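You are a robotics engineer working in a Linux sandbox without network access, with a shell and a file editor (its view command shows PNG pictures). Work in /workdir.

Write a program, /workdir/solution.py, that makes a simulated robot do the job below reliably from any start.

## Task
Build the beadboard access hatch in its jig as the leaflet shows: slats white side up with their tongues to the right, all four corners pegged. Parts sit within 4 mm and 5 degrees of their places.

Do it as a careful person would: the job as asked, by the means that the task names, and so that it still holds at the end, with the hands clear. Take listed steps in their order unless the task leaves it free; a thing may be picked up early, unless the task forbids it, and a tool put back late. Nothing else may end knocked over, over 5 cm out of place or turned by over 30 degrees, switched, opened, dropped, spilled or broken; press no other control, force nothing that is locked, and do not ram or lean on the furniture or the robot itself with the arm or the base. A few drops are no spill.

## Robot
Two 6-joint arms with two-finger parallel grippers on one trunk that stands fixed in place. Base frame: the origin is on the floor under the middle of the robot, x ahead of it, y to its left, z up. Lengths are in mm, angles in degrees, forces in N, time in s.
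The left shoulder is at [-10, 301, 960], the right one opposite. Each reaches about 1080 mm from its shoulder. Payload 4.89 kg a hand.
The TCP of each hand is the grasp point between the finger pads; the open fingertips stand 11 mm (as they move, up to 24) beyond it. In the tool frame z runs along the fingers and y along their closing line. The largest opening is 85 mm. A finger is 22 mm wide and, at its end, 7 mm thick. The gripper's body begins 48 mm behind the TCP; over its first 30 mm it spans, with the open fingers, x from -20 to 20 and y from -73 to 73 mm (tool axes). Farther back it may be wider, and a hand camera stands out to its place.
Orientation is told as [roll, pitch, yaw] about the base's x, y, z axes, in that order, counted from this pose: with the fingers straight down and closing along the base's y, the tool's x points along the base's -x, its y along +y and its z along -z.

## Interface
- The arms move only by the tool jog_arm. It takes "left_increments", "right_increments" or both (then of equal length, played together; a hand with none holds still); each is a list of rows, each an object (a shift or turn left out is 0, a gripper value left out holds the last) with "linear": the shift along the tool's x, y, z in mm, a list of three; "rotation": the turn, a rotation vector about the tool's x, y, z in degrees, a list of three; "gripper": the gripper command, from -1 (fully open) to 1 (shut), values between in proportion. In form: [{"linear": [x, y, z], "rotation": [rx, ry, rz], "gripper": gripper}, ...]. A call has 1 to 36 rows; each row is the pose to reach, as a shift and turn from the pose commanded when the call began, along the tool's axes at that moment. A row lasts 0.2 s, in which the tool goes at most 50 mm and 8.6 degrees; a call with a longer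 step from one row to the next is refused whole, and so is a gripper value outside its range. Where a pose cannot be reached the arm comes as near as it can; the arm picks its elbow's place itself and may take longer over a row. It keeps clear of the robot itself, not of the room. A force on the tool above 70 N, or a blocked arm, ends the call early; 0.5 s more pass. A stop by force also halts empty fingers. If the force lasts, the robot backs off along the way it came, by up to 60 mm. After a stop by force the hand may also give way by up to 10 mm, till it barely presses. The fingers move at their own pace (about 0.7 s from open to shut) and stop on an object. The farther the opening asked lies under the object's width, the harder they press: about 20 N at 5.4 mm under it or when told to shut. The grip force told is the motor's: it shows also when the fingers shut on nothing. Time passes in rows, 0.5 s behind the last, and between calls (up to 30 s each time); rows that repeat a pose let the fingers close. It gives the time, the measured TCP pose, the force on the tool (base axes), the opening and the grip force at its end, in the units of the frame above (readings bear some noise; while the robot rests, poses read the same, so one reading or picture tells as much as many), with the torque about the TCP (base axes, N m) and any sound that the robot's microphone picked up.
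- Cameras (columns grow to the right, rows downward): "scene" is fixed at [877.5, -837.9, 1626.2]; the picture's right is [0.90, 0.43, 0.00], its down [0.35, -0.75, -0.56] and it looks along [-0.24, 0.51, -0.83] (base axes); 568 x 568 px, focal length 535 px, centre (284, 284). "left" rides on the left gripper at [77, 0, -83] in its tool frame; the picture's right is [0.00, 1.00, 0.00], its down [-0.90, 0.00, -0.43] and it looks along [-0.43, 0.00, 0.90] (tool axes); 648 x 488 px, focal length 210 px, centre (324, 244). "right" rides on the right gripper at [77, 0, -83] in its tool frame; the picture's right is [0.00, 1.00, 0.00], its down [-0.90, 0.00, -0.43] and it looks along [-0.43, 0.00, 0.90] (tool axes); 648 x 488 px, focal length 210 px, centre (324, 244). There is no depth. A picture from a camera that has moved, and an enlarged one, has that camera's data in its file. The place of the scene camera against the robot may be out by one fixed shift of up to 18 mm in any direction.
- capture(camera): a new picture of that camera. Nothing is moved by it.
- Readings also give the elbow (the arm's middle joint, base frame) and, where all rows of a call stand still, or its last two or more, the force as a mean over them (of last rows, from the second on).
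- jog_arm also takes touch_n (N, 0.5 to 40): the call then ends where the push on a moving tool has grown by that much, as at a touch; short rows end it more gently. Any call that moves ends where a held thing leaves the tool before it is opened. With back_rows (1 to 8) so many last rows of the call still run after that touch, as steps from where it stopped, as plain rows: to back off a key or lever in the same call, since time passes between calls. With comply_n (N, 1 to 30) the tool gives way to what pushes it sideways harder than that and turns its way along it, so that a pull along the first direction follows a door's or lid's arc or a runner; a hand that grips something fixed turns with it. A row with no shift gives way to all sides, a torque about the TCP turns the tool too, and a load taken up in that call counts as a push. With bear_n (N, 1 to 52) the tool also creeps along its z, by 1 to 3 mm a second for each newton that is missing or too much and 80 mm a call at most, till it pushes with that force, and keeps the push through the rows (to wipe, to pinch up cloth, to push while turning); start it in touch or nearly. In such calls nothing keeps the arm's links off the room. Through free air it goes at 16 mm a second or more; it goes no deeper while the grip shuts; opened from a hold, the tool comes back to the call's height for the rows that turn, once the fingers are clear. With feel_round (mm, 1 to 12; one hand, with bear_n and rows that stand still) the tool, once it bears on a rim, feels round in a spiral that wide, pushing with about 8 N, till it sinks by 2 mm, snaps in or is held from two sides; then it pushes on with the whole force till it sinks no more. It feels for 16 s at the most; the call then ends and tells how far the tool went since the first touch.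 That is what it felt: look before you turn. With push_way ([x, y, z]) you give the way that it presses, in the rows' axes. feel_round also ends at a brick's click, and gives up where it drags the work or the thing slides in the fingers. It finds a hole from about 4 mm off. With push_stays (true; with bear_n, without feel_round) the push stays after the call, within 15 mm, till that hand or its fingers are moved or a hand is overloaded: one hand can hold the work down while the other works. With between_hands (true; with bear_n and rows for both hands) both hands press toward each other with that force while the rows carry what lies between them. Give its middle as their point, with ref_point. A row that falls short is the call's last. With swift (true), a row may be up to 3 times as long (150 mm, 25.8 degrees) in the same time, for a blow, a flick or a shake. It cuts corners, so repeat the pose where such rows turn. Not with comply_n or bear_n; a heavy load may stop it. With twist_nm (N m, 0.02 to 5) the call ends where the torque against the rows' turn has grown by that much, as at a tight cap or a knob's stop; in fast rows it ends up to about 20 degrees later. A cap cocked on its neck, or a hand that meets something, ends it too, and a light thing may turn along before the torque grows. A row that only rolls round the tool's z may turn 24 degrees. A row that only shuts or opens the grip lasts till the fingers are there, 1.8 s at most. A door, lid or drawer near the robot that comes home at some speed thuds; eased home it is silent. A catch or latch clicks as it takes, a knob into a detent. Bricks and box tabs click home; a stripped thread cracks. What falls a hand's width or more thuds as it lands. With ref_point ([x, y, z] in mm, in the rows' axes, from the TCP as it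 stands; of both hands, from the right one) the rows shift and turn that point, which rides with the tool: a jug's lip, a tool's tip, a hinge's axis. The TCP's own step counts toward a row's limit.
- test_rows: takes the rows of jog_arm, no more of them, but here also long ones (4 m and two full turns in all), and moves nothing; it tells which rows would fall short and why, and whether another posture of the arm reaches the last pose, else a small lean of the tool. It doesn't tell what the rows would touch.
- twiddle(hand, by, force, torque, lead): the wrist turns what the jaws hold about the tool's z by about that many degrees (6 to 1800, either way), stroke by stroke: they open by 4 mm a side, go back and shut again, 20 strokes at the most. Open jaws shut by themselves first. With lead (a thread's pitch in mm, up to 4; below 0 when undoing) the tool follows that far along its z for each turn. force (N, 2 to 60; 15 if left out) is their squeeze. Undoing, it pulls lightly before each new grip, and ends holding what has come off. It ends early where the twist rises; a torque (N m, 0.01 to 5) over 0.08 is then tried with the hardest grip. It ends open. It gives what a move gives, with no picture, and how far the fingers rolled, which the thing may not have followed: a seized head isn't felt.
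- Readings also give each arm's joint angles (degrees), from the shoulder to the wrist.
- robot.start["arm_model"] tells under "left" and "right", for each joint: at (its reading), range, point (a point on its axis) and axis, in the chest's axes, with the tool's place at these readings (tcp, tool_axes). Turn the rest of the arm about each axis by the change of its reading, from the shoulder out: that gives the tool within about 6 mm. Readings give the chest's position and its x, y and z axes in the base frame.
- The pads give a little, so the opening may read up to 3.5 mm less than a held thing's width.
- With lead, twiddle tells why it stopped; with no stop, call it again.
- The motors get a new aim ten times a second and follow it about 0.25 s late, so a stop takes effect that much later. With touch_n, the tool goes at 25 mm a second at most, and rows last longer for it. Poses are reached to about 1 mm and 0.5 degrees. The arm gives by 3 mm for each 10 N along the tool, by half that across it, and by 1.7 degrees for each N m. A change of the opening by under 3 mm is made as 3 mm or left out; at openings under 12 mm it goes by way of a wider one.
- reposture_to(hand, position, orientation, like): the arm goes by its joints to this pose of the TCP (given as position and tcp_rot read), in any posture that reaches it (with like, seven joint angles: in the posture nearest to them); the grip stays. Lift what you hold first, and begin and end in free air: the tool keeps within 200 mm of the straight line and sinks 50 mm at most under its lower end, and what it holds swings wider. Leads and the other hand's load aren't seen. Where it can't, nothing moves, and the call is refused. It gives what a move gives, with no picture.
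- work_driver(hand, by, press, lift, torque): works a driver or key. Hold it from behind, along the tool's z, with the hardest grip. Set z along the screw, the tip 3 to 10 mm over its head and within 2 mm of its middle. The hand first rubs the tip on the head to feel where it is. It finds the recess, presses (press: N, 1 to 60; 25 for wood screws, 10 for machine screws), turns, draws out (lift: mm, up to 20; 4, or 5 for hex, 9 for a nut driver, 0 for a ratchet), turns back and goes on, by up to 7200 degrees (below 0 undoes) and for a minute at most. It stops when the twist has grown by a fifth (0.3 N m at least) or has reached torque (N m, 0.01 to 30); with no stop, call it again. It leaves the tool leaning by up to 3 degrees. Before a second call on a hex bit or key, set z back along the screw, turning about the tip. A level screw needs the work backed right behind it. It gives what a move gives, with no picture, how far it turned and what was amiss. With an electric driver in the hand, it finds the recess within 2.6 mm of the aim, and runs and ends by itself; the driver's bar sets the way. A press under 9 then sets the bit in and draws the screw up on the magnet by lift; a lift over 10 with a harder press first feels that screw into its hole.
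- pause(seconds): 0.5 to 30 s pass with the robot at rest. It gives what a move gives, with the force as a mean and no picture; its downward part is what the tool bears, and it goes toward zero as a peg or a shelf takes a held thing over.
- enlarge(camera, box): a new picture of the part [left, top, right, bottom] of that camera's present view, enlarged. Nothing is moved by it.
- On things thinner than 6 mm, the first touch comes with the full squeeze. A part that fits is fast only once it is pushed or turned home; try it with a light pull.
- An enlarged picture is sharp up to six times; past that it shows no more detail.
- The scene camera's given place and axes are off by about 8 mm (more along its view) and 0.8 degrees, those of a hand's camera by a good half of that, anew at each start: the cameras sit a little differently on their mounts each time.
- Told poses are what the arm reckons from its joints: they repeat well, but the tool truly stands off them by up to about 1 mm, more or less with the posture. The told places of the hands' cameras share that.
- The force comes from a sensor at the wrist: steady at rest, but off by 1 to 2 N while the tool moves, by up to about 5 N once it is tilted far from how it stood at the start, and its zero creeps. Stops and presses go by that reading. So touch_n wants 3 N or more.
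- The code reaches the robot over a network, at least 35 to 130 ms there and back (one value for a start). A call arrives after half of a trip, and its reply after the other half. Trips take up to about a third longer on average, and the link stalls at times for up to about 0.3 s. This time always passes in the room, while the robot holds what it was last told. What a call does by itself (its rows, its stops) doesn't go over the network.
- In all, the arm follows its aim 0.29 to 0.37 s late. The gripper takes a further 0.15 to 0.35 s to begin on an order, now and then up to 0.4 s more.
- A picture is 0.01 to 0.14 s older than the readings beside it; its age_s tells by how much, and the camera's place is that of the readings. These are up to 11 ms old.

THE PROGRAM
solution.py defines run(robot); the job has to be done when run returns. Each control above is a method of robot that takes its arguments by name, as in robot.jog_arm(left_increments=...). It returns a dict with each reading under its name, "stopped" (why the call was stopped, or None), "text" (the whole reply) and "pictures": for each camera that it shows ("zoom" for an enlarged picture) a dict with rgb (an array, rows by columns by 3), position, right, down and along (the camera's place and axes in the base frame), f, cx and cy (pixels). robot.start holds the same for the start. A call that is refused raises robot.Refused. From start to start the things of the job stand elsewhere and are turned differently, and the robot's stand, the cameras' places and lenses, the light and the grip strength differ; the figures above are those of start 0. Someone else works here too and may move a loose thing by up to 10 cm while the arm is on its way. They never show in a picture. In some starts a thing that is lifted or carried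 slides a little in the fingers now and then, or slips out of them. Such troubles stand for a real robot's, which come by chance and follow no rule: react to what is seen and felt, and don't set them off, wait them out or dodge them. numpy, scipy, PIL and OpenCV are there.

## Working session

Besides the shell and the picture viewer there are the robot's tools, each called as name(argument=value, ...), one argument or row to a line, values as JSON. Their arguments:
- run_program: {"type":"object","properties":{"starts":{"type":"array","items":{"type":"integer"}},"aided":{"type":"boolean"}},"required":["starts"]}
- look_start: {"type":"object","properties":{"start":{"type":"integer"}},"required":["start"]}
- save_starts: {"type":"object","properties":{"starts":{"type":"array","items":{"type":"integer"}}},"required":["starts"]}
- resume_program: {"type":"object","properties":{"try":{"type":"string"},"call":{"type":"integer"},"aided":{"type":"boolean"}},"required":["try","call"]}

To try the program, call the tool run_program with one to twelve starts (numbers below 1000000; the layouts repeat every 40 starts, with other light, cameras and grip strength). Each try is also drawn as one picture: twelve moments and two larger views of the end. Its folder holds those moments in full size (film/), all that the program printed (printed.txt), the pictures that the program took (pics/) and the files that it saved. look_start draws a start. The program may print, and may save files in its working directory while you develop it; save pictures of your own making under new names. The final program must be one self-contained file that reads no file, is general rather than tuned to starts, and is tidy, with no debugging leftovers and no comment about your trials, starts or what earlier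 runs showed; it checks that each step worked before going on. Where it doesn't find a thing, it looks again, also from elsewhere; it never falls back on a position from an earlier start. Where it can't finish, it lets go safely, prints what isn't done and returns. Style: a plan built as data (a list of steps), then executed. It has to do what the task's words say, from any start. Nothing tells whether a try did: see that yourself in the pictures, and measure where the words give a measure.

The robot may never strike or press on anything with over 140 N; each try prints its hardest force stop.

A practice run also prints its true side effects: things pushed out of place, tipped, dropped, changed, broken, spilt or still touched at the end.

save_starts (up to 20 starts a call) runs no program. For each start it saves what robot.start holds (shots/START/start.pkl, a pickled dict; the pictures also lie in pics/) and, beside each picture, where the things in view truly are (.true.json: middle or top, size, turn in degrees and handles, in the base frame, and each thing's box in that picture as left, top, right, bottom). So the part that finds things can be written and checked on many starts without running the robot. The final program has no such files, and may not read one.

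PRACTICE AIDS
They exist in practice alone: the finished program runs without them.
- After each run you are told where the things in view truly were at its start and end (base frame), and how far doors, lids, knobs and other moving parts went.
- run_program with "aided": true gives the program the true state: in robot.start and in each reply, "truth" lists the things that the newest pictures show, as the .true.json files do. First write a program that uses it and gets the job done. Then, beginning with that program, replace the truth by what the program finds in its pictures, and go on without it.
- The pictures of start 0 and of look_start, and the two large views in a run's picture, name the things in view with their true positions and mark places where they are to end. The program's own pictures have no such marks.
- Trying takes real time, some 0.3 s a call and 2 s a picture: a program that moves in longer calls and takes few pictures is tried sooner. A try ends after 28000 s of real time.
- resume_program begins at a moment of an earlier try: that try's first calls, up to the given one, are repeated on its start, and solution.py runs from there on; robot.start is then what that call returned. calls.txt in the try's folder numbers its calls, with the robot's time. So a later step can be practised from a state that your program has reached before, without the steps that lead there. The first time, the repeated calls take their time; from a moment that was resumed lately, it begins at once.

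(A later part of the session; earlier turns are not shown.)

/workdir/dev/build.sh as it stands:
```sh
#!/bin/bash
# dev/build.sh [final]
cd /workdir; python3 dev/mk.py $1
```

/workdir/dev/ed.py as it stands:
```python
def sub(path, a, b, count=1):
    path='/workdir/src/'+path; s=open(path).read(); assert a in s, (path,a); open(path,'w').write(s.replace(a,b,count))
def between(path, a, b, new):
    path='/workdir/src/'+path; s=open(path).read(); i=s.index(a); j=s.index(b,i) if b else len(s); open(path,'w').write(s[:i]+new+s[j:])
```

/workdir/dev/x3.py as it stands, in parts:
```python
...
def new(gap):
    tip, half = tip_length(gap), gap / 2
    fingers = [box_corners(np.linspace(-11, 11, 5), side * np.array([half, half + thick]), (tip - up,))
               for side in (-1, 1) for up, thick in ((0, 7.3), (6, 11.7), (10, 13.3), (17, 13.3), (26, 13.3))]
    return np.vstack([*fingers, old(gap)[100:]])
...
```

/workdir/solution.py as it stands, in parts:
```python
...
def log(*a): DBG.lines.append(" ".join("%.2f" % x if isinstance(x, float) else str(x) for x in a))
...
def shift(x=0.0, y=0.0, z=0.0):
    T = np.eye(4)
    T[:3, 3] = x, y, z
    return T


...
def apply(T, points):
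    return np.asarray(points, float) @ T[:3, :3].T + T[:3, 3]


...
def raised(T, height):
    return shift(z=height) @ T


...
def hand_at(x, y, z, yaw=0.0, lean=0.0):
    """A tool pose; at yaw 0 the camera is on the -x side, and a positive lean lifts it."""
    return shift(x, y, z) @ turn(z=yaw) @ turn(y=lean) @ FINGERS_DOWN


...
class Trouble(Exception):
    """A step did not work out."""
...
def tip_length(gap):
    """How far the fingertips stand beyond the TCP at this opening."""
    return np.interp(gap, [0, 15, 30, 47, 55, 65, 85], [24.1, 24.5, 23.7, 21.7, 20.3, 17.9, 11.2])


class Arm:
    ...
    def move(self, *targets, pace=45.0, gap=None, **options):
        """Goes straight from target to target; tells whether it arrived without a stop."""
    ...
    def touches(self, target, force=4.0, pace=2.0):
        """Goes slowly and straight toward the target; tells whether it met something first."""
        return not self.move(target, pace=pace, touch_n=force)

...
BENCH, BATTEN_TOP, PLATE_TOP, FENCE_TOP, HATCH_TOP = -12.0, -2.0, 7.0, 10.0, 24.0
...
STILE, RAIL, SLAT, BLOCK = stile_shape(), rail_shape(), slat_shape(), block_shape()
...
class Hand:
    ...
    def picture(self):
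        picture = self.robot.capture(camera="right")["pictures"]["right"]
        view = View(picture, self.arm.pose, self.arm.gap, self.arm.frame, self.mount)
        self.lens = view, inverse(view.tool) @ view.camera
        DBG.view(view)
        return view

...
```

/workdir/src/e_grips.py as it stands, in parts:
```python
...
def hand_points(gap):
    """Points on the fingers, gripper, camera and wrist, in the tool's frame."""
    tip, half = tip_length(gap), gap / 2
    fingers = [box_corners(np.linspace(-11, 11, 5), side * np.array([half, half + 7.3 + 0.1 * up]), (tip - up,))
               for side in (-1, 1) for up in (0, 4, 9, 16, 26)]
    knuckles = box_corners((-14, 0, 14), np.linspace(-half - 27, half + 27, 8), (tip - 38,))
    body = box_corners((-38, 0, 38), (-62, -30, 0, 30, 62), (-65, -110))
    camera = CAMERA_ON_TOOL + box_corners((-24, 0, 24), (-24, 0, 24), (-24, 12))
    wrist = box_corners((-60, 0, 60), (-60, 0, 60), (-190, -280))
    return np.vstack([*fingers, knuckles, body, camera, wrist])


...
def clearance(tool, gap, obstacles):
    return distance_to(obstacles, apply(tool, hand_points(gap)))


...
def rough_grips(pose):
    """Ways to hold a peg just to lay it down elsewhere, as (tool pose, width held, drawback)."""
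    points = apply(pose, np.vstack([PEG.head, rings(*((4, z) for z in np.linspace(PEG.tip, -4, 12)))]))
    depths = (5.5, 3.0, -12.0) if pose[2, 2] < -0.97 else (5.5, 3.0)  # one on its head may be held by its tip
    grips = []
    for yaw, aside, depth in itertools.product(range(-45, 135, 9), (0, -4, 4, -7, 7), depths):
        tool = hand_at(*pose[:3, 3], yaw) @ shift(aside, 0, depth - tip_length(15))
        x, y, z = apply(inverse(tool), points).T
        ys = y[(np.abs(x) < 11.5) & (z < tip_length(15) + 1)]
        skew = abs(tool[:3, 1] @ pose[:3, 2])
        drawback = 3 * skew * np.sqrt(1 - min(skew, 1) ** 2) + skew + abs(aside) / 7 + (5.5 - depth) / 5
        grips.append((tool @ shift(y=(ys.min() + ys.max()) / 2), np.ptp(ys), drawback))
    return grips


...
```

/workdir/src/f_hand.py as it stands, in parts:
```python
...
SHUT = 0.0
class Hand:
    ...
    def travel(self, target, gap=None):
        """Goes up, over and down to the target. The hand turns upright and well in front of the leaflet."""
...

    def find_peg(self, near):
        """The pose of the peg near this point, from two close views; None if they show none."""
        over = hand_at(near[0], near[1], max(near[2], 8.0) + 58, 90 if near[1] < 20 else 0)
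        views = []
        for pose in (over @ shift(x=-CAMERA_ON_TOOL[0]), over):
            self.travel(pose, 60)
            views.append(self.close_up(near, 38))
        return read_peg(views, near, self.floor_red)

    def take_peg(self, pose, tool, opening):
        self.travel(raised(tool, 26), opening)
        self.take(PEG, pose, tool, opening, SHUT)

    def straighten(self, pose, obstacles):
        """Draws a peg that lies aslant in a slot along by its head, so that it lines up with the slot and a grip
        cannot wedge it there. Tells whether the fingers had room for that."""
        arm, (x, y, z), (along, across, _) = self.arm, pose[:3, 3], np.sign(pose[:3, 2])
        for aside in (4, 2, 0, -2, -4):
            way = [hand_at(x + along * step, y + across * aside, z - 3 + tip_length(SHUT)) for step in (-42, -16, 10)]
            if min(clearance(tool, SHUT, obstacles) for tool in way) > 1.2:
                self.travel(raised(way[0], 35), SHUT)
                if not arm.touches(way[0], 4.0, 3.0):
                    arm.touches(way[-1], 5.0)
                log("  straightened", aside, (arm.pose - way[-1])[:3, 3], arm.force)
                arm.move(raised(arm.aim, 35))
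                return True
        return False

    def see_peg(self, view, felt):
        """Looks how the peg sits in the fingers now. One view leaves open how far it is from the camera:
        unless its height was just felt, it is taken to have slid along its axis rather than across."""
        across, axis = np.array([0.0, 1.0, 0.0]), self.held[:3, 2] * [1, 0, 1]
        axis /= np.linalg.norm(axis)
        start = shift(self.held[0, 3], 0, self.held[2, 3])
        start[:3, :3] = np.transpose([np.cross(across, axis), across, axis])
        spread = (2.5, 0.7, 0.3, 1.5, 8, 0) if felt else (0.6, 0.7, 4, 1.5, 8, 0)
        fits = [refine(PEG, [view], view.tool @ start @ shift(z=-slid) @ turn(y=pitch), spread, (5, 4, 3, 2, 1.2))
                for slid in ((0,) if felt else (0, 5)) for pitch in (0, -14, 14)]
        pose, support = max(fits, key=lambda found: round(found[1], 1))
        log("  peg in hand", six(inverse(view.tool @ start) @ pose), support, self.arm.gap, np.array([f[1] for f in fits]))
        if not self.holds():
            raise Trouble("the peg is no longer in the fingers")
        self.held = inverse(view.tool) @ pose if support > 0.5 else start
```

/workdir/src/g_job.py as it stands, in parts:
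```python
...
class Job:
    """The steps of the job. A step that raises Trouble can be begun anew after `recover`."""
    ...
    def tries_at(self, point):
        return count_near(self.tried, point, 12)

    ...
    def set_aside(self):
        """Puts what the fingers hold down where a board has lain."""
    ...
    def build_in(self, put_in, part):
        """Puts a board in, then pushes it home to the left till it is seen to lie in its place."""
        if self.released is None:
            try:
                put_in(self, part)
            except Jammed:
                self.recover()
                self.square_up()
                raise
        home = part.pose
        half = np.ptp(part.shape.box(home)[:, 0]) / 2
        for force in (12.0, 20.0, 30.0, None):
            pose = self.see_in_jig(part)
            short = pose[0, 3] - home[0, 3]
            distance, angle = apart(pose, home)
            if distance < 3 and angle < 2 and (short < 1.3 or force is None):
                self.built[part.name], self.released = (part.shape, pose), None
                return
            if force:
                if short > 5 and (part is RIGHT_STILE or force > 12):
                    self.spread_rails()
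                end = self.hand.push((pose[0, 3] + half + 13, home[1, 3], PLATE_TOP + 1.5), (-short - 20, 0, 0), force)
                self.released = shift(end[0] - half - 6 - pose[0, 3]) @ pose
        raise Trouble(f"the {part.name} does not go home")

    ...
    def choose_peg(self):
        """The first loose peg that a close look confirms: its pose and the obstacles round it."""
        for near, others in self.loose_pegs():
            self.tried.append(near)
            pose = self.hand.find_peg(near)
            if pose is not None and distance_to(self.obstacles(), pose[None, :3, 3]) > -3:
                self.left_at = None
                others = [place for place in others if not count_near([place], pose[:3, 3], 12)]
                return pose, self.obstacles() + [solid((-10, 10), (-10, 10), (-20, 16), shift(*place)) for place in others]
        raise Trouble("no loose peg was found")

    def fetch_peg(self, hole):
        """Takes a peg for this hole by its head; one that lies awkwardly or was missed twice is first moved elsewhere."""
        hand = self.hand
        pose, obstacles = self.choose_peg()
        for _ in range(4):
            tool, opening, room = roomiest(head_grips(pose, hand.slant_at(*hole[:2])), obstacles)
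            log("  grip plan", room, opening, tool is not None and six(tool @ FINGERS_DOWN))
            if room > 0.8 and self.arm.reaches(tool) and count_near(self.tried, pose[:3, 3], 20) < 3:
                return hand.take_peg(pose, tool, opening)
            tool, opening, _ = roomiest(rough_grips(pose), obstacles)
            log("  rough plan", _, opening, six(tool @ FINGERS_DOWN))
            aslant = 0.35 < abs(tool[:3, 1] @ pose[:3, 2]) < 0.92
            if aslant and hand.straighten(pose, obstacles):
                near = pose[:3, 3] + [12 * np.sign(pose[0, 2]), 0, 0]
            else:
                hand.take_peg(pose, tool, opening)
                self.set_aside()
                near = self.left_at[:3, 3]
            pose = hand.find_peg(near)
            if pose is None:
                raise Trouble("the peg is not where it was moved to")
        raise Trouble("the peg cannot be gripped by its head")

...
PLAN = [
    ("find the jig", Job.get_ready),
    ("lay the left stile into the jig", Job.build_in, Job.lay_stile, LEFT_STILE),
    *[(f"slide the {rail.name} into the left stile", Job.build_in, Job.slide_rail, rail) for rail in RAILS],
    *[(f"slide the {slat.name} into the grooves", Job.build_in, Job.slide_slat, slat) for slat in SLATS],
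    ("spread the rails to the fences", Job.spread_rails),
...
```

```bash
cd /workdir; cd dev; cat > e_tmp.py <<'EOF'
from ed import *
sub('e_grips.py','''np.array([half, half + 7.3 + 0.1 * up]), (tip - up,))
               for side in (-1, 1) for up in (0, 4, 9, 16, 26)]''','''np.array([half, half + thick]), (tip - up,))
               for side in (-1, 1) for up, thick in ((0, 7.3), (6, 11.7), (10, 13.3), (17, 13.3), (26, 13.3))]''')
between('f_hand.py','    def straighten(','    def see_peg(','''    def straighten(self, pose, obstacles):
        """Draws a peg that lies aslant in a slot along by the top of its head, so that it lines up with the slot
        and a grip cannot wedge it there. Gives about where it is then, or None if the fingers have no room for that."""
        arm, (x, y, z), along = self.arm, pose[:3, 3], np.sign(pose[0, 2])

        def room(way):
            return min(clearance(tool, SHUT, obstacles) for tool in way)

        start, end = max(([hand_at(x + along * step, y + aside, z + 4 + tip_length(SHUT), 90) for step in (-24, 12)]
                          for aside in range(-7, 8)), key=room)
        if room([start, end]) < 1:
            return None
        self.travel(raised(start, 26), SHUT)
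        landed = not arm.touches(start, 4.0, 3.0)
        if landed:
            arm.touches(end, 5.0)
        log("  straightened", landed, room([start, end]), start[:3, 3], (arm.pose - end)[:3, 3], arm.force)
        near = apply(arm.pose, (0, 0, tip_length(SHUT))) + [11 * along, 0, -4]
        arm.move(raised(shift(-3 * along) @ arm.aim, 26))
        return near if landed else None

''')
sub('f_hand.py','''    def find_peg(self, near):
        """The pose of the peg near this point, from two close views; None if they show none."""
        over = hand_at(near[0], near[1], max(near[2], 8.0) + 58, 90 if near[1] < 20 else 0)
''','''    def find_peg(self, near, from_left=False):
        """The pose of the peg near this point, from two close views; None if they show none."""
        over = hand_at(near[0], near[1], max(near[2], 8.0) + 58, 0 if from_left or near[1] > 20 else 90)
''')
sub('g_job.py','''            pose = self.hand.find_peg(near)
''','''            pose = self.hand.find_peg(near, from_left=self.tries_at(near) % 2 == 0)
''')
between('g_job.py','''            aslant = 0.35''','''            if pose is None:
                raise Trouble("the peg is not where it was moved''','''            aslant = 0.35 < abs(tool[:3, 1] @ pose[:3, 2]) < 0.92
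            near = hand.straighten(pose, obstacles) if aslant and moves < 2 else None
            if near is None:
                hand.take_peg(pose, tool, opening)
                self.set_aside()
                near = self.left_at[:3, 3]
            pose = hand.find_peg(near)
''')
sub('g_job.py','''        pose, obstacles = self.choose_peg()
        for _ in range(4):''','''        pose, obstacles = self.choose_peg()
        for moves in range(5):''')
sub('g_job.py','''(pose[0, 3] + half + 13, home[1, 3], PLATE_TOP + 1.5), (-short - 20, 0, 0), force)
                self.released = shift(end[0] - half - 6 - pose[0, 3]) @ pose''','''(pose[0, 3] + half + 15, home[1, 3], PLATE_TOP + 1.5), (-short - 22, 0, 0), force)
                self.released = shift(end[0] - half - 9 - pose[0, 3]) @ pose''')
EOF
cat ed.py; python3 e_tmp.py; cd ..; grep -h -A1 "  push " runs/021_start20[12]/log.txt | grep push | head -30; grep -n "def only_pegs" -A22 runs/028_start27/solution.py
```

```text
def sub(path, a, b, count=1):
    path='/workdir/src/'+path; s=open(path).read(); assert a in s, (path,a); open(path,'w').write(s.replace(a,b,count))
def between(path, a, b, new):
    path='/workdir/src/'+path; s=open(path).read(); i=s.index(a); j=s.index(b,i) if b else len(s); open(path,'w').write(s[:i]+new+s[j:])
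  push [89.86  1.08  9.4 ] [0.99 0.28 0.7 ] True
  push [132.35   0.7    9.1 ] [0.92 0.5  1.2 ] True
  push [174.73  -0.37   9.1 ] [1.91 0.64 0.5 ] True
  push [217.09  -0.03   9.7 ] [ 1.27 -0.28  0.2 ] True
  push [184.94 -55.    20.  ] [0.77 1.49 0.4 ] True
  push [184.45  54.03  19.7 ] [ 0.36 -1.48  0.9 ] True
  push [90.37 -0.02  9.09] [ 1.2 -0.5  1.2] True
  push [132.57   0.01   9.09] [ 0.21 -0.64  0.8 ] True
  push [175.15  -0.39   9.49] [ 1.69 -0.43 -0.2 ] True
  push [217.28  -0.13   9.09] [ 1.77 -0.36  0.  ] True
  push [185.17 -54.95  20.09] [-0.63  0.64 -0.1 ] True
  push [185.15  54.05  19.69] [-0.64 -1.2  -0.3 ] True
1862:def only_pegs(job):
1863-    job.vacated = [(STILE, shift(-180, -90, BENCH))]
1864-    job.strewn = []
1865-    for near, others in job.loose_pegs():
1866-        pose = job.hand.find_peg(near)
1867-        if pose is not None and pose[2, 2] < 0.5:
1868-            break
1869-    job.loose_pegs = lambda: iter([(near, others)])
1870-    job.fetch_peg(np.array([32, 91.5, 24.0]))
1871-    job.hand.picture()
1872-
1873-
1874-PLAN[1:] = [("peg the test", only_pegs)]
```

```bash
cd /workdir; sed -i 's/end\[0\] - half - 9 - pose/end[0] - half - 6 - pose/' src/g_job.py; cat > dev/only_pegs.py <<'EOF'


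def only_pegs(job):
    job.vacated = [(STILE, shift(-180, -90, BENCH))]
    plain = Job.loose_pegs
    job.loose_pegs = lambda: (o for o in plain(job) if 50 < o[0][0] < 205 and -158 < o[0][1] < -130 or o[0][0] < -100)
    job.fetch_peg(np.array([32, 91.5, 24.0]))
    job.hand.picture()


PLAN[1:] = [("peg the test", only_pegs)]
EOF
dev/build.sh; cat dev/only_pegs.py >> solution.py
```

```text
1864 lines
```

run_program(
  starts=[17,27,57,67],
  aided=true,
)

```text
start 17: the program ran to its end; ended at 369 s after 179 calls; force stops 0; side effects: none; picture: runs/030_start17/film.png
truly, at the start (base frame, mm): grooved stile middle [462.0, 38.0, 752.0], turned 49.0 degrees; tenoned rail middle [557.0, 150.0, 752.0], turned -46.0 degrees; grooved stile middle [499.0, 117.0, 752.0], turned 44.0 degrees; tenoned rail middle [648.0, 226.0, 752.0], turned -32.0 degrees; beadboard slat middle [912.0, -396.0, 755.0], turned 45.0 degrees; button peg middle [631.0, -141.0, 762.0], turned -45.0 degrees; beadboard slat middle [967.0, -341.0, 755.0], turned 45.0 degrees; button peg middle [660.0, -123.0, 746.0], turned 13.0 degrees; beadboard slat middle [1021.0, -287.0, 755.0], turned 45.0 degrees; button peg middle [747.0, -223.0, 757.0], turned -89.0 degrees; beadboard slat middle [1076.0, -233.0, 755.0], turned 45.0 degrees; button peg middle [849.0, -249.0, 757.0], turned -93.0 degrees
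truly, at the end (base frame, mm): grooved stile middle [462.0, 38.0, 752.0], turned 49.0 degrees; tenoned rail middle [557.0, 150.0, 752.0], turned -46.0 degrees; grooved stile middle [499.0, 117.0, 752.0], turned 44.0 degrees; tenoned rail middle [648.0, 226.0, 752.0], turned -32.0 degrees; beadboard slat middle [912.0, -396.0, 755.0], turned 45.0 degrees; button peg middle [631.0, -141.0, 762.0], turned -45.0 degrees; beadboard slat middle [967.0, -341.0, 755.0], turned 45.0 degrees; button peg middle [462.0, 151.0, 770.0], turned -18.0 degrees; beadboard slat middle [1021.0, -287.0, 755.0], turned 45.0 degrees; button peg middle [747.0, -223.0, 757.0], turned -89.0 degrees; beadboard slat middle [1076.0, -233.0, 755.0], turned 45.0 degrees; button peg middle [849.0, -249.0, 757.0], turned -93.0 degrees
Trouble with 'peg the test': there is no room to put the peg down
Trouble with 'peg the test': the fingers did not get down round the peg
Trouble with 'peg the test': the fingers did not get down round the peg
Trouble with 'peg the test': the fingers did not get down round the peg
Trouble with 'peg the test': there is no room to put the peg down
Trouble with freeing the hand: there is no room to put the peg down
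Trouble with 'peg the test': the fingers did not get down round the peg
Trouble with 'peg the test': the fingers did not get down round the peg
Trouble with 'peg the test': there is no room to put the peg down
Trouble with freeing the hand: there is no room to put the peg down
Trouble with freeing the hand: there is no room to put the peg down
Not done: peg the test

start 27: the program ran to its end; ended at 439 s after 219 calls; force stops 0; side effects: none; picture: runs/030_start27/film.png
truly, at the start (base frame, mm): grooved stile middle [448.0, 65.0, 752.0], turned 41.0 degrees; tenoned rail middle [557.0, 158.0, 752.0], turned 143.0 degrees; grooved stile middle [516.0, 92.0, 752.0], turned 45.0 degrees; tenoned rail middle [679.0, 239.0, 752.0], turned 125.0 degrees; beadboard slat middle [912.0, -396.0, 755.0], turned 45.0 degrees; button peg middle [592.0, -77.0, 757.0], turned -84.0 degrees; beadboard slat middle [967.0, -341.0, 755.0], turned 45.0 degrees; button peg middle [726.0, -189.0, 746.0], turned -179.0 degrees; beadboard slat middle [1021.0, -287.0, 755.0], turned 45.0 degrees; button peg middle [726.0, -254.0, 757.0], turned -29.0 degrees; beadboard slat middle [1076.0, -232.0, 755.0], turned 45.0 degrees; button peg middle [849.0, -248.0, 757.0], turned 154.0 degrees; leaflet middle [940.0, 221.0, 873.0], turned -48.0 degrees
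truly, at the end (base frame, mm): grooved stile middle [448.0, 65.0, 752.0], turned 41.0 degrees; tenoned rail middle [557.0, 158.0, 752.0], turned 143.0 degrees; grooved stile middle [516.0, 92.0, 752.0], turned 45.0 degrees; tenoned rail middle [679.0, 239.0, 752.0], turned 125.0 degrees; beadboard slat middle [912.0, -396.0, 755.0], turned 45.0 degrees; button peg middle [592.0, -77.0, 757.0], turned -84.0 degrees; beadboard slat middle [967.0, -341.0, 755.0], turned 45.0 degrees; button peg middle [565.0, 55.0, 770.0], turned 169.0 degrees; beadboard slat middle [1021.0, -287.0, 755.0], turned 45.0 degrees; button peg middle [726.0, -254.0, 757.0], turned -29.0 degrees; beadboard slat middle [1076.0, -232.0, 755.0], turned 45.0 degrees; button peg middle [849.0, -248.0, 757.0], turned 154.0 degrees; leaflet middle [940.0, 221.0, 873.0], turned -48.0 degrees
Trouble with 'peg the test': there is no room to put the peg down
Trouble with freeing the hand: there is no room to put the peg down
Trouble with 'peg the test': the fingers did not get down round the peg
Trouble with 'peg the test': the fingers did not get down round the peg
Trouble with 'peg the test': there is no room to put the peg down
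Trouble with freeing the hand: there is no room to put the peg down
Trouble with freeing the hand: there is no room to put the peg down
Trouble with 'peg the test': the fingers did not get down round the peg
Trouble with 'peg the test': the fingers did not get down round the peg
Trouble with 'peg the test': there is no room to put the peg down
Trouble with freeing the hand: there is no room to put the peg down
Trouble with freeing the hand: there is no room to put the peg down
Trouble with 'peg the test': there is no room to put the peg down
Trouble with freeing the hand: there is no room to put the peg down
Not done: peg the test

start 57: the program ran to its end; ended at 173 s after 91 calls; force stops 0; side effects: none; picture: runs/030_start57/film.png
truly, at the start (base frame, mm): grooved stile middle [462.0, 38.0, 752.0], turned 49.0 degrees; tenoned rail middle [557.0, 150.0, 752.0], turned -46.0 degrees; grooved stile middle [499.0, 117.0, 752.0], turned 44.0 degrees; tenoned rail middle [648.0, 226.0, 752.0], turned -32.0 degrees; beadboard slat middle [912.0, -396.0, 755.0], turned 45.0 degrees; button peg middle [631.0, -141.0, 762.0], turned -45.0 degrees; beadboard slat middle [967.0, -341.0, 755.0], turned 45.0 degrees; button peg middle [661.0, -123.0, 746.0], turned 13.0 degrees; beadboard slat middle [1021.0, -287.0, 755.0], turned 45.0 degrees; button peg middle [747.0, -223.0, 757.0], turned -89.0 degrees; beadboard slat middle [1076.0, -232.0, 755.0], turned 45.0 degrees; button peg middle [849.0, -248.0, 757.0], turned -93.0 degrees; leaflet middle [956.0, 190.0, 873.0], turned -40.0 degrees
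truly, at the end (base frame, mm): grooved stile middle [462.0, 38.0, 752.0], turned 49.0 degrees; tenoned rail middle [557.0, 150.0, 752.0], turned -46.0 degrees; grooved stile middle [499.0, 117.0, 752.0], turned 44.0 degrees; tenoned rail middle [648.0, 226.0, 752.0], turned -32.0 degrees; beadboard slat middle [912.0, -396.0, 755.0], turned 45.0 degrees; button peg middle [631.0, -141.0, 762.0], turned -45.0 degrees; beadboard slat middle [967.0, -341.0, 755.0], turned 45.0 degrees; button peg middle [572.0, 64.0, 770.0], turned -12.0 degrees; beadboard slat middle [1021.0, -287.0, 755.0], turned 45.0 degrees; button peg middle [747.0, -224.0, 757.0], turned -89.0 degrees; beadboard slat middle [1076.0, -232.0, 755.0], turned 45.0 degrees; button peg middle [849.0, -248.0, 757.0], turned -93.0 degrees
Trouble with 'peg the test': there is no room to put the peg down
Trouble with freeing the hand: there is no room to put the peg down
Trouble with freeing the hand: there is no room to put the peg down
Trouble with 'peg the test': the fingers did not get down round the peg

start 67: the program ran to its end; ended at 603 s after 307 calls; force stops 0; side effects: none; picture: runs/030_start67/film.png
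truly, at the start (base frame, mm): grooved stile middle [448.0, 65.0, 752.0], turned 41.0 degrees; tenoned rail middle [557.0, 158.0, 752.0], turned 143.0 degrees; grooved stile middle [516.0, 92.0, 752.0], turned 45.0 degrees; tenoned rail middle [679.0, 239.0, 752.0], turned 125.0 degrees; beadboard slat middle [912.0, -396.0, 755.0], turned 45.0 degrees; button peg middle [592.0, -77.0, 757.0], turned -84.0 degrees; beadboard slat middle [967.0, -341.0, 755.0], turned 45.0 degrees; button peg middle [726.0, -189.0, 746.0], turned -179.0 degrees; beadboard slat middle [1021.0, -287.0, 755.0], turned 45.0 degrees; button peg middle [726.0, -254.0, 757.0], turned -29.0 degrees; beadboard slat middle [1076.0, -232.0, 755.0], turned 45.0 degrees; button peg middle [849.0, -248.0, 757.0], turned 154.0 degrees; leaflet middle [940.0, 221.0, 873.0], turned -48.0 degrees
truly, at the end (base frame, mm): grooved stile middle [448.0, 65.0, 752.0], turned 41.0 degrees; tenoned rail middle [557.0, 158.0, 752.0], turned 143.0 degrees; grooved stile middle [517.0, 93.0, 752.0], turned 45.0 degrees; tenoned rail middle [679.0, 239.0, 752.0], turned 125.0 degrees; beadboard slat middle [912.0, -396.0, 755.0], turned 45.0 degrees; button peg middle [592.0, -77.0, 757.0], turned -84.0 degrees; beadboard slat middle [967.0, -341.0, 755.0], turned 45.0 degrees; button peg middle [565.0, 55.0, 770.0], turned -10.0 degrees; beadboard slat middle [1021.0, -287.0, 755.0], turned 45.0 degrees; button peg middle [726.0, -254.0, 757.0], turned -29.0 degrees; beadboard slat middle [1076.0, -232.0, 755.0], turned 45.0 degrees; button peg middle [849.0, -248.0, 757.0], turned 154.0 degrees; leaflet middle [940.0, 221.0, 873.0], turned -48.0 degrees
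Trouble with 'peg the test': there is no room to put the peg down
Trouble with freeing the hand: there is no room to put the peg down
Trouble with freeing the hand: there is no room to put the peg down
Trouble with 'peg the test': the fingers did not get down round the peg
Trouble with 'peg the test': the fingers did not get down round the peg
Trouble with 'peg the test': there is no room to put the peg down
Trouble with freeing the hand: there is no room to put the peg down
Trouble with freeing the hand: there is no room to put the peg down
Trouble with 'peg the test': there is no room to put the peg down
Trouble with freeing the hand: there is no room to put the peg down
Trouble with freeing the hand: there is no room to put the peg down
Trouble with 'peg the test': there is no room to put the peg down
Trouble with freeing the hand: there is no room to put the peg down
Trouble with freeing the hand: there is no room to put the peg down
Trouble with 'peg the test': there is no room to put the peg down
Trouble with freeing the hand: there is no room to put the peg down
Trouble with freeing the hand: there is no room to put the peg down
Trouble with 'peg the test': there is no room to put the peg down
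Trouble with freeing the hand: there is no room to put the peg down
Trouble with freeing the hand: there is no room to put the peg down
Not done: peg the test
```

```bash
cd /workdir; for s in 17 27 57 67; do echo == $s; sed -n '/== peg/,$p' runs/030_start$s/log.txt | grep -v "\[pic" | cut -c1-200 | head -40; done
```

```text
== 17
== peg the test
  pegs [[64.0, -172.0, 8.0], [210.0, -148.0, 8.0], [85.0, -145.0, 8.0], [163.0, -113.0, 32.0], [100.0, -110.0, 32.0], [37.0, -112.0, 32.0], [302.0, -93.0, 8.0]]
  peg read [  85.05 -144.38   -5.51] axis [ 0.81 -0.56  0.18] overlap 0.90
  grip plan -6.51 27 [  96.78 -152.52   11.49   15.46   49.38  -32.41]
  rough plan 5.14 45.03 [  78.24 -144.38   15.07    0.      0.     90.  ]
  straightened True 5.28 [  61.05 -144.38   24.17] [-0.29  0.25 -0.46] [-0.15 -0.56  0.  ]
  peg read [ 104.86 -141.22   -5.42] axis [ 0.99 -0.08  0.13] overlap 0.90
  grip plan -8.02 27 [ 118.11 -142.35   13.04    2.31   53.97   -4.53]
  rough plan 4.48 47.07 [  96.1  -145.22   14.97    0.      0.     90.  ]
  grip 34.80 28.60 [ 0.31 -0.55  0.73] [-0.1   0.05 -0.14  0.2   0.1  -0.09]
  put down [-180.    -90.      1.03] 18.46
  put down [-250.    -90.      1.03] 18.26
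  put down [-110.    -90.      1.03] 18.16
  TROUBLE there is no room to put the peg down [-113.29  -81.49   38.71] 34.80
  put down [-180.    -90.      1.03] 18.06
  put down [-250.    -90.      1.03] 17.86
  pegs [[78.0, -171.0, 8.0], [-31.0, -112.0, 8.0], [52.0, -98.0, 32.0], [9.0, -100.0, 8.0], [-31.0, -32.0, 8.0], [-253.0, -83.0, 8.0], [18.0, 55.0, 32.0]]
  peg read [-249.79  -89.58   18.32] axis [ 0.54 -0.83  0.17] overlap 0.93
  grip plan 19.64 27 [-240.64 -103.74   30.57   26.84   49.33  -52.67]
  met 4.34 stopped in row 10 (right hand): the force on the tool changed by as much as was asked; the commanded pose now lies on the row's line, as far along as the tool got
  TROUBLE the fingers did not get down round the peg [-240.89 -104.52   34.91] 27.30
  pegs [[64.0, -172.0, 8.0], [209.0, -149.0, 8.0], [162.0, -105.0, 8.0], [97.0, -112.0, 32.0], [36.0, -112.0, 32.0], [301.0, -94.0, 8.0], [-269.0, -85.0, 8.0]]
  peg read [-249.77  -89.3    18.3 ] axis [ 0.53 -0.83  0.2 ] overlap 0.91
  grip plan 19.65 27 [-240.68 -103.54   30.57   27.     49.27  -52.99]
  met 4.74 stopped in row 10 (right hand): the force on the tool changed by as much as was asked; the commanded pose now lies on the row's line, as far along as the tool got
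  TROUBLE the fingers did not get down round the peg [-240.61 -104.1    35.31] 27.30
  pegs [[64.0, -172.0, 8.0], [209.0, -149.0, 8.0], [159.0, -105.0, 8.0], [95.0, -112.0, 32.0], [38.0, -112.0, 32.0], [301.0, -94.0, 8.0], [-270.0, -85.0, 8.0]]
  pegs [[73.0, -175.0, 8.0], [213.0, -149.0, 8.0], [74.0, -105.0, 32.0], [16.0, -103.0, 32.0], [306.0, -93.0, 8.0], [-263.0, -86.0, 8.0]]
  pegs [[60.0, -177.0, 8.0], [206.0, -152.0, 8.0], [179.0, -109.0, 32.0], [115.0, -106.0, 32.0], [58.0, -106.0, 32.0], [298.0, -96.0, 8.0]]
  pegs [[68.0, -179.0, 8.0], [211.0, -152.0, 8.0], [162.0, -99.0, 32.0], [93.0, -97.0, 32.0], [303.0, -97.0, 8.0], [33.0, -96.0, 32.0], [-262.0, -86.0, 8.0], [78.0, 61.0, 32.0]]
  pegs [[79.0, -172.0, 8.0], [211.0, -147.0, 8.0], [61.0, -104.0, 32.0], [-2.0, -104.0, 32.0], [-256.0, -84.0, 8.0], [-27.0, -66.0, 8.0], [24.0, 53.0, 32.0]]
  peg read [-249.77  -89.18   20.07] axis [ 0.53 -0.83  0.17] overlap 0.90
  grip plan 21.40 27 [-240.61 -103.34   32.32   26.85   49.32  -52.69]
  met 2.58 stopped in row 10 (right hand): the force on the tool changed by as much as was asked; the commanded pose now lies on the row's line, as far along as the tool got
  TROUBLE the fingers did not get down round the peg [-240.6  -103.68   34.91] 26.80
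  pegs [[64.0, -172.0, 8.0], [210.0, -148.0, 8.0], [101.0, -111.0, 32.0], [37.0, -111.0, 32.0], [301.0, -94.0, 8.0], [-269.0, -85.0, 8.0]]
  pegs [[74.0, -175.0, 8.0], [213.0, -149.0, 8.0], [70.0, -105.0, 32.0], [16.0, -102.0, 32.0], [307.0, -93.0, 8.0], [-262.0, -86.0, 8.0]]
  pegs [[60.0, -177.0, 8.0], [206.0, -152.0, 8.0], [184.0, -109.0, 32.0], [114.0, -107.0, 32.0], [56.0, -106.0, 32.0], [298.0, -95.0, 8.0], [85.0, 50.0, 32.0]]
  pegs [[67.0, -178.0, 8.0], [211.0, -152.0, 8.0], [162.0, -98.0, 32.0], [92.0, -97.0, 32.0], [303.0, -96.0, 8.0], [34.0, -97.0, 32.0], [-263.0, -86.0, 8.0], [64.0, 62.0, 32.0]]
  pegs [[79.0, -172.0, 8.0], [210.0, -147.0, 8.0], [59.0, -104.0, 32.0], [-0.0, -103.0, 32.0], [-256.0, -84.0, 8.0], [24.0, 54.0, 32.0]]
== 27
== peg the test
  pegs [[219.0, -186.0, 8.0], [-5.0, -156.0, 8.0], [175.0, -146.0, 8.0], [302.0, -94.0, 8.0]]
  peg read [ 179.36 -146.23   -6.12] axis [ 0.78 -0.61  0.13] overlap 0.90
  grip plan -6.55 22 [ 189.85 -154.44   11.99   15.92   46.18  -35.76]
  rough plan 2.52 41.34 [ 174.36 -146.23   14.95    0.      0.     90.  ]
  straightened True 4.52 [ 155.36 -144.23   24.05] [-0.21  0.29  0.28] [-0.28 -0.28  0.4 ]
  peg read [ 200.99 -145.51   -5.66] axis [ 0.8  -0.58  0.15] overlap 0.89
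  grip plan -6.49 22 [ 211.83 -153.29   12.05   14.94   46.4   -33.56]
  rough plan 3.25 43.37 [ 195.01 -145.51   15.      0.      0.     90.  ]
  straightened True 4.51 [ 176.99 -143.51   24.1 ] [-0.49  0.37  0.73] [-1.34  0.07  2.5 ]
  peg read [ 221.32 -144.16   -5.37] axis [ 0.84 -0.51  0.16] overlap 0.89
  grip plan -1.62 19 [ 231.87 -150.58   13.75   13.93   49.69  -29.2 ]
  rough plan 4.60 45.77 [ 214.12 -144.16   15.02    0.      0.     90.  ]
  grip 7.70 30.30 [ 3.9  -0.16  1.11] [-0.31 -2.62 -1.41  0.1  -0.   -0.07]
  put down [-180.    -90.     -0.21] 19.63
  put down [-250.    -90.     -0.21] 19.13
  put down [-110.    -90.     -0.21] 18.63
  TROUBLE there is no room to put the peg down [-113.42  -87.62   38.83] 7.70
  put down [-180.    -90.     -0.21] 18.63
  put down [-250.    -90.     -0.21] 18.33
  put down [-110.    -90.     -0.21] 18.13
  put down [-180.    -90.     -0.21] 17.93
  pegs [[1.0, -156.0, 8.0], [-188.0, -94.0, 8.0]]
  peg read [-190.14  -99.32   18.97] axis [-0.47 -0.87  0.16] overlap 0.90
  grip plan 20.29 27 [-198.2  -114.12   31.22   55.17   32.78 -108.27]
  met 3.92 stopped in row 10 (right hand): the force on the tool changed by as much as was asked; the commanded pose now lies on the row's line, as far along as the tool got
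  TROUBLE the fingers did not get down round the peg [-198.26 -114.37   35.13] 27.20
  pegs [[219.0, -186.0, 8.0], [-5.0, -155.0, 8.0], [302.0, -93.0, 8.0], [-200.0, -91.0, 8.0]]
  peg read [-190.25  -99.1    19.58] axis [-0.47 -0.87  0.16] overlap 0.90
  grip plan 20.90 27 [-198.33 -113.88   31.82   55.2    32.74 -108.34]
  met 3.11 stopped in row 10 (right hand): the force on the tool changed by as much as was asked; the commanded pose now lies on the row's line, as far along as the tool got
  TROUBLE the fingers did not get down round the peg [-198.48 -114.16   34.93] 26.90
  pegs [[219.0, -186.0, 8.0], [-5.0, -156.0, 8.0], [303.0, -93.0, 8.0], [-200.0, -91.0, 8.0]]
  pegs [[223.0, -188.0, 8.0], [-2.0, -157.0, 8.0], [-194.0, -94.0, 8.0], [306.0, -94.0, 8.0]]
  pegs [[216.0, -188.0, 8.0], [-6.0, -157.0, 8.0], [299.0, -94.0, 8.0]]
  pegs [[218.0, -186.0, 8.0], [-4.0, -158.0, 8.0], [-198.0, -97.0, 8.0], [303.0, -96.0, 8.0]]
  pegs [[1.0, -156.0, 8.0], [-188.0, -93.0, 8.0]]
  peg read [-189.94  -99.31   19.01] axis [-0.47 -0.87  0.16] overlap 0.90
  grip plan 20.33 27 [-198.04 -114.09   31.26   55.23   32.72 -108.4 ]
  rough plan 26.16 27.23 [-189.94  -99.31   38.01    0.      0.     63.  ]
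== 57
== peg the test
  pegs [[66.0, -172.0, 8.0], [212.0, -149.0, 8.0], [87.0, -145.0, 8.0], [304.0, -93.0, 8.0]]
  peg read [  86.45 -144.62   -5.03] axis [ 0.82 -0.56  0.14] overlap 0.91
  grip plan -6.55 22 [  97.46 -152.14   11.99   14.37   46.52  -32.27]
  rough plan 3.99 45.26 [  79.52 -144.62   14.94    0.      0.     90.  ]
  straightened True 4.62 [  62.45 -143.62   24.04] [-0.19  0.06 -0.18] [-0.57 -0.28  0.1 ]
  peg read [ 106.86 -142.24   -4.57] axis [ 0.98 -0.13  0.14] overlap 0.90
  grip plan -7.68 19 [ 123.55 -144.44    8.22    3.54   53.92   -6.95]
  rough plan 3.24 47.19 [  98.17 -142.24   14.99    0.      0.     90.  ]
  grip 11.10 23.70 [0.34 0.41 9.51] [-1.79 -0.79 -7.97  0.1  -0.5   0.07]
  put down [-180.    -90.     -0.62] 20.92
  put down [-250.    -90.     -0.62] 20.92
  put down [-110.    -90.     -0.62] 20.72
  TROUBLE there is no room to put the peg down [-113.13  -82.35   47.06] 11.10
  put down [-180.    -90.     -0.62] 21.02
  put down [-250.    -90.     -0.62] 20.92
  put down [-110.    -90.     -0.62] 20.32
  put down [-180.    -90.     -0.62] 21.12
  put down [-250.    -90.     -0.62] 20.82
  put down [-110.    -90.     -0.62] 20.52
  pegs [[79.0, -176.0, 8.0], [211.0, -150.0, 8.0], [-114.0, -71.0, 8.0]]
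  peg read [-110.48  -78.02   18.96] axis [ 0.6  -0.79  0.15] overlap 0.93
  grip plan 20.27 27 [-100.29  -91.43   31.19   24.81   50.02  -48.69]
  met 3.57 stopped in row 10 (right hand): the force on the tool changed by as much as was asked; the commanded pose now lies on the row's line, as far along as the tool got
  TROUBLE the fingers did not get down round the peg [-100.4   -91.25   34.76] 26.60
  pegs [[67.0, -172.0, 8.0], [212.0, -148.0, 8.0], [304.0, -94.0, 8.0], [-124.0, -68.0, 8.0]]
  pegs [[75.0, -176.0, 8.0], [215.0, -150.0, 8.0], [308.0, -95.0, 8.0], [-118.0, -71.0, 8.0]]
  pegs [[61.0, -176.0, 8.0], [208.0, -151.0, 8.0], [300.0, -94.0, 8.0]]
  pegs [[68.0, -178.0, 8.0], [212.0, -152.0, 8.0], [97.0, -100.0, 32.0], [304.0, -96.0, 8.0], [-123.0, -74.0, 8.0]]
  pegs [[81.0, -175.0, 8.0], [202.0, -149.0, 8.0], [-112.0, -70.0, 8.0]]
  peg read [ 211.42 -149.98   14.69] axis [-0.01 -0.04  1.  ] overlap 0.94
  grip plan 4.33 27 [ 211.42 -149.98   33.19    0.      0.     90.  ]
  grip 14.80 23.40 [-0.36 -0.56 -0.02] [-0.75 -0.33  0.32  0.1  -0.2  -0.03]
== 67
== peg the test
  pegs [[219.0, -186.0, 8.0], [-5.0, -155.0, 8.0], [175.0, -146.0, 8.0], [303.0, -93.0, 8.0]]
  peg read [ 180.07 -146.25   -4.43] axis [ 0.78 -0.62  0.09] overlap 0.88
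  grip plan -6.57 19 [ 189.8  -153.9    12.45   14.98   43.29  -36.17]
  rough plan 2.81 41.37 [ 175.06 -146.25   14.83    0.      0.     90.  ]
  straightened True 4.82 [ 156.07 -144.25   23.93] [-0.19  0.12  0.65] [-2.12  0.    3.1 ]
  peg read [ 201.13 -146.02   -4.52] axis [ 0.8  -0.58  0.15] overlap 0.89
  grip plan -6.46 22 [ 211.91 -153.9    12.08   15.14   46.36  -34.01]
  rough plan 3.06 43.25 [ 195.2  -146.02   15.02    0.      0.     90.  ]
  straightened True 5.02 [ 177.13 -144.02   24.12] [-0.03  0.03 -0.24] [-0.99  0.14  0.4 ]
  peg read [ 220.88 -136.79   -4.32] axis [ 0.98 -0.05  0.17] overlap 0.89
  grip plan -8.03 19 [ 233.33 -137.46   12.78    1.2    44.99   -2.9 ]
  rough plan 4.79 47.15 [ 212.17 -143.79   15.08    0.      0.     90.  ]
  grip 34.40 36.10 [-0.05  0.37  0.78] [-0.01 -0.29 -0.3   0.1  -0.1   0.01]
  put down [-180.    -90.      2.59] 18.21
  put down [-250.    -90.      2.59] 18.21
  put down [-110.    -90.      2.59] 18.11
  TROUBLE there is no room to put the peg down [-105.51  -78.73   39.28] 34.40
  put down [-180.    -90.      2.59] 18.41
  put down [-250.    -90.      2.59] 18.11
  put down [-110.    -90.      2.59] 18.01
  put down [-180.    -90.      2.59] 18.31
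  put down [-250.    -90.      2.59] 18.11
  put down [-110.    -90.      2.59] 18.11
  pegs [[0.0, -158.0, 8.0], [-114.0, -85.0, 8.0]]
  peg read [-111.33  -90.83   19.93] axis [ 0.47 -0.87  0.16] overlap 0.91
  grip plan 16.82 27 [-103.38 -105.69   32.17   29.06   48.5   -57.03]
  met 3.01 stopped in row 10 (right hand): the force on the tool changed by as much as was asked; the commanded pose now lies on the row's line, as far along as the tool got
  TROUBLE the fingers did not get down round the peg [-103.4  -105.6    35.18] 27.20
  pegs [[219.0, -186.0, 8.0], [-5.0, -155.0, 8.0], [303.0, -94.0, 8.0], [-126.0, -81.0, 8.0]]
  peg read [-111.19  -90.46   18.71] axis [ 0.47 -0.87  0.13] overlap 0.93
  grip plan 14.78 27 [-103.2  -105.26   30.94   28.96   48.54  -56.84]
  met 4.35 stopped in row 10 (right hand): the force on the tool changed by as much as was asked; the commanded pose now lies on the row's line, as far along as the tool got
  TROUBLE the fingers did not get down round the peg [-103.11 -104.61   35.28] 27.20
  pegs [[219.0, -186.0, 8.0], [-5.0, -155.0, 8.0], [303.0, -93.0, 8.0], [-127.0, -81.0, 8.0]]
  pegs [[223.0, -188.0, 8.0], [-2.0, -157.0, 8.0], [306.0, -95.0, 8.0], [-119.0, -84.0, 8.0]]
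  pegs [[216.0, -188.0, 8.0], [-0.0, -156.0, 8.0], [300.0, -94.0, 8.0]]
  pegs [[216.0, -182.0, 8.0], [-4.0, -158.0, 8.0], [304.0, -96.0, 8.0], [-124.0, -87.0, 8.0]]
  pegs [[1.0, -157.0, 8.0], [-112.0, -84.0, 8.0]]
  peg read [-110.74  -90.47   19.53] axis [ 0.46 -0.87  0.17] overlap 0.91
```

```bash
cd /workdir/dev; cat > e_tmp.py <<'EOF'
from ed import *
sub('f_hand.py','z + 4 + tip_length(SHUT), 90)','z + 5 + tip_length(SHUT), 90)')
sub('f_hand.py','[11 * along, 0, -4]','[11 * along, 0, -5]')
sub('e_grips.py','''        grips.append((tool @ shift(y=(ys.min() + ys.max()) / 2), np.ptp(ys), drawback))''','''        width = np.ptp(ys)
        grips.append((tool @ shift(0, ys.min() + width / 2, tip_length(15) - tip_length(width)), width, drawback))''')
sub('g_job.py','aslant and moves < 2','aslant and moves < 3')
sub('g_job.py','for moves in range(5)','for moves in range(6)')
EOF
python3 e_tmp.py; cd ..; sed -i 's/shift(-180, -90, BENCH)/shift(-180, -185, BENCH)/' dev/only_pegs.py; dev/build.sh; cat dev/only_pegs.py >> solution.py
```

```text
1865 lines
```

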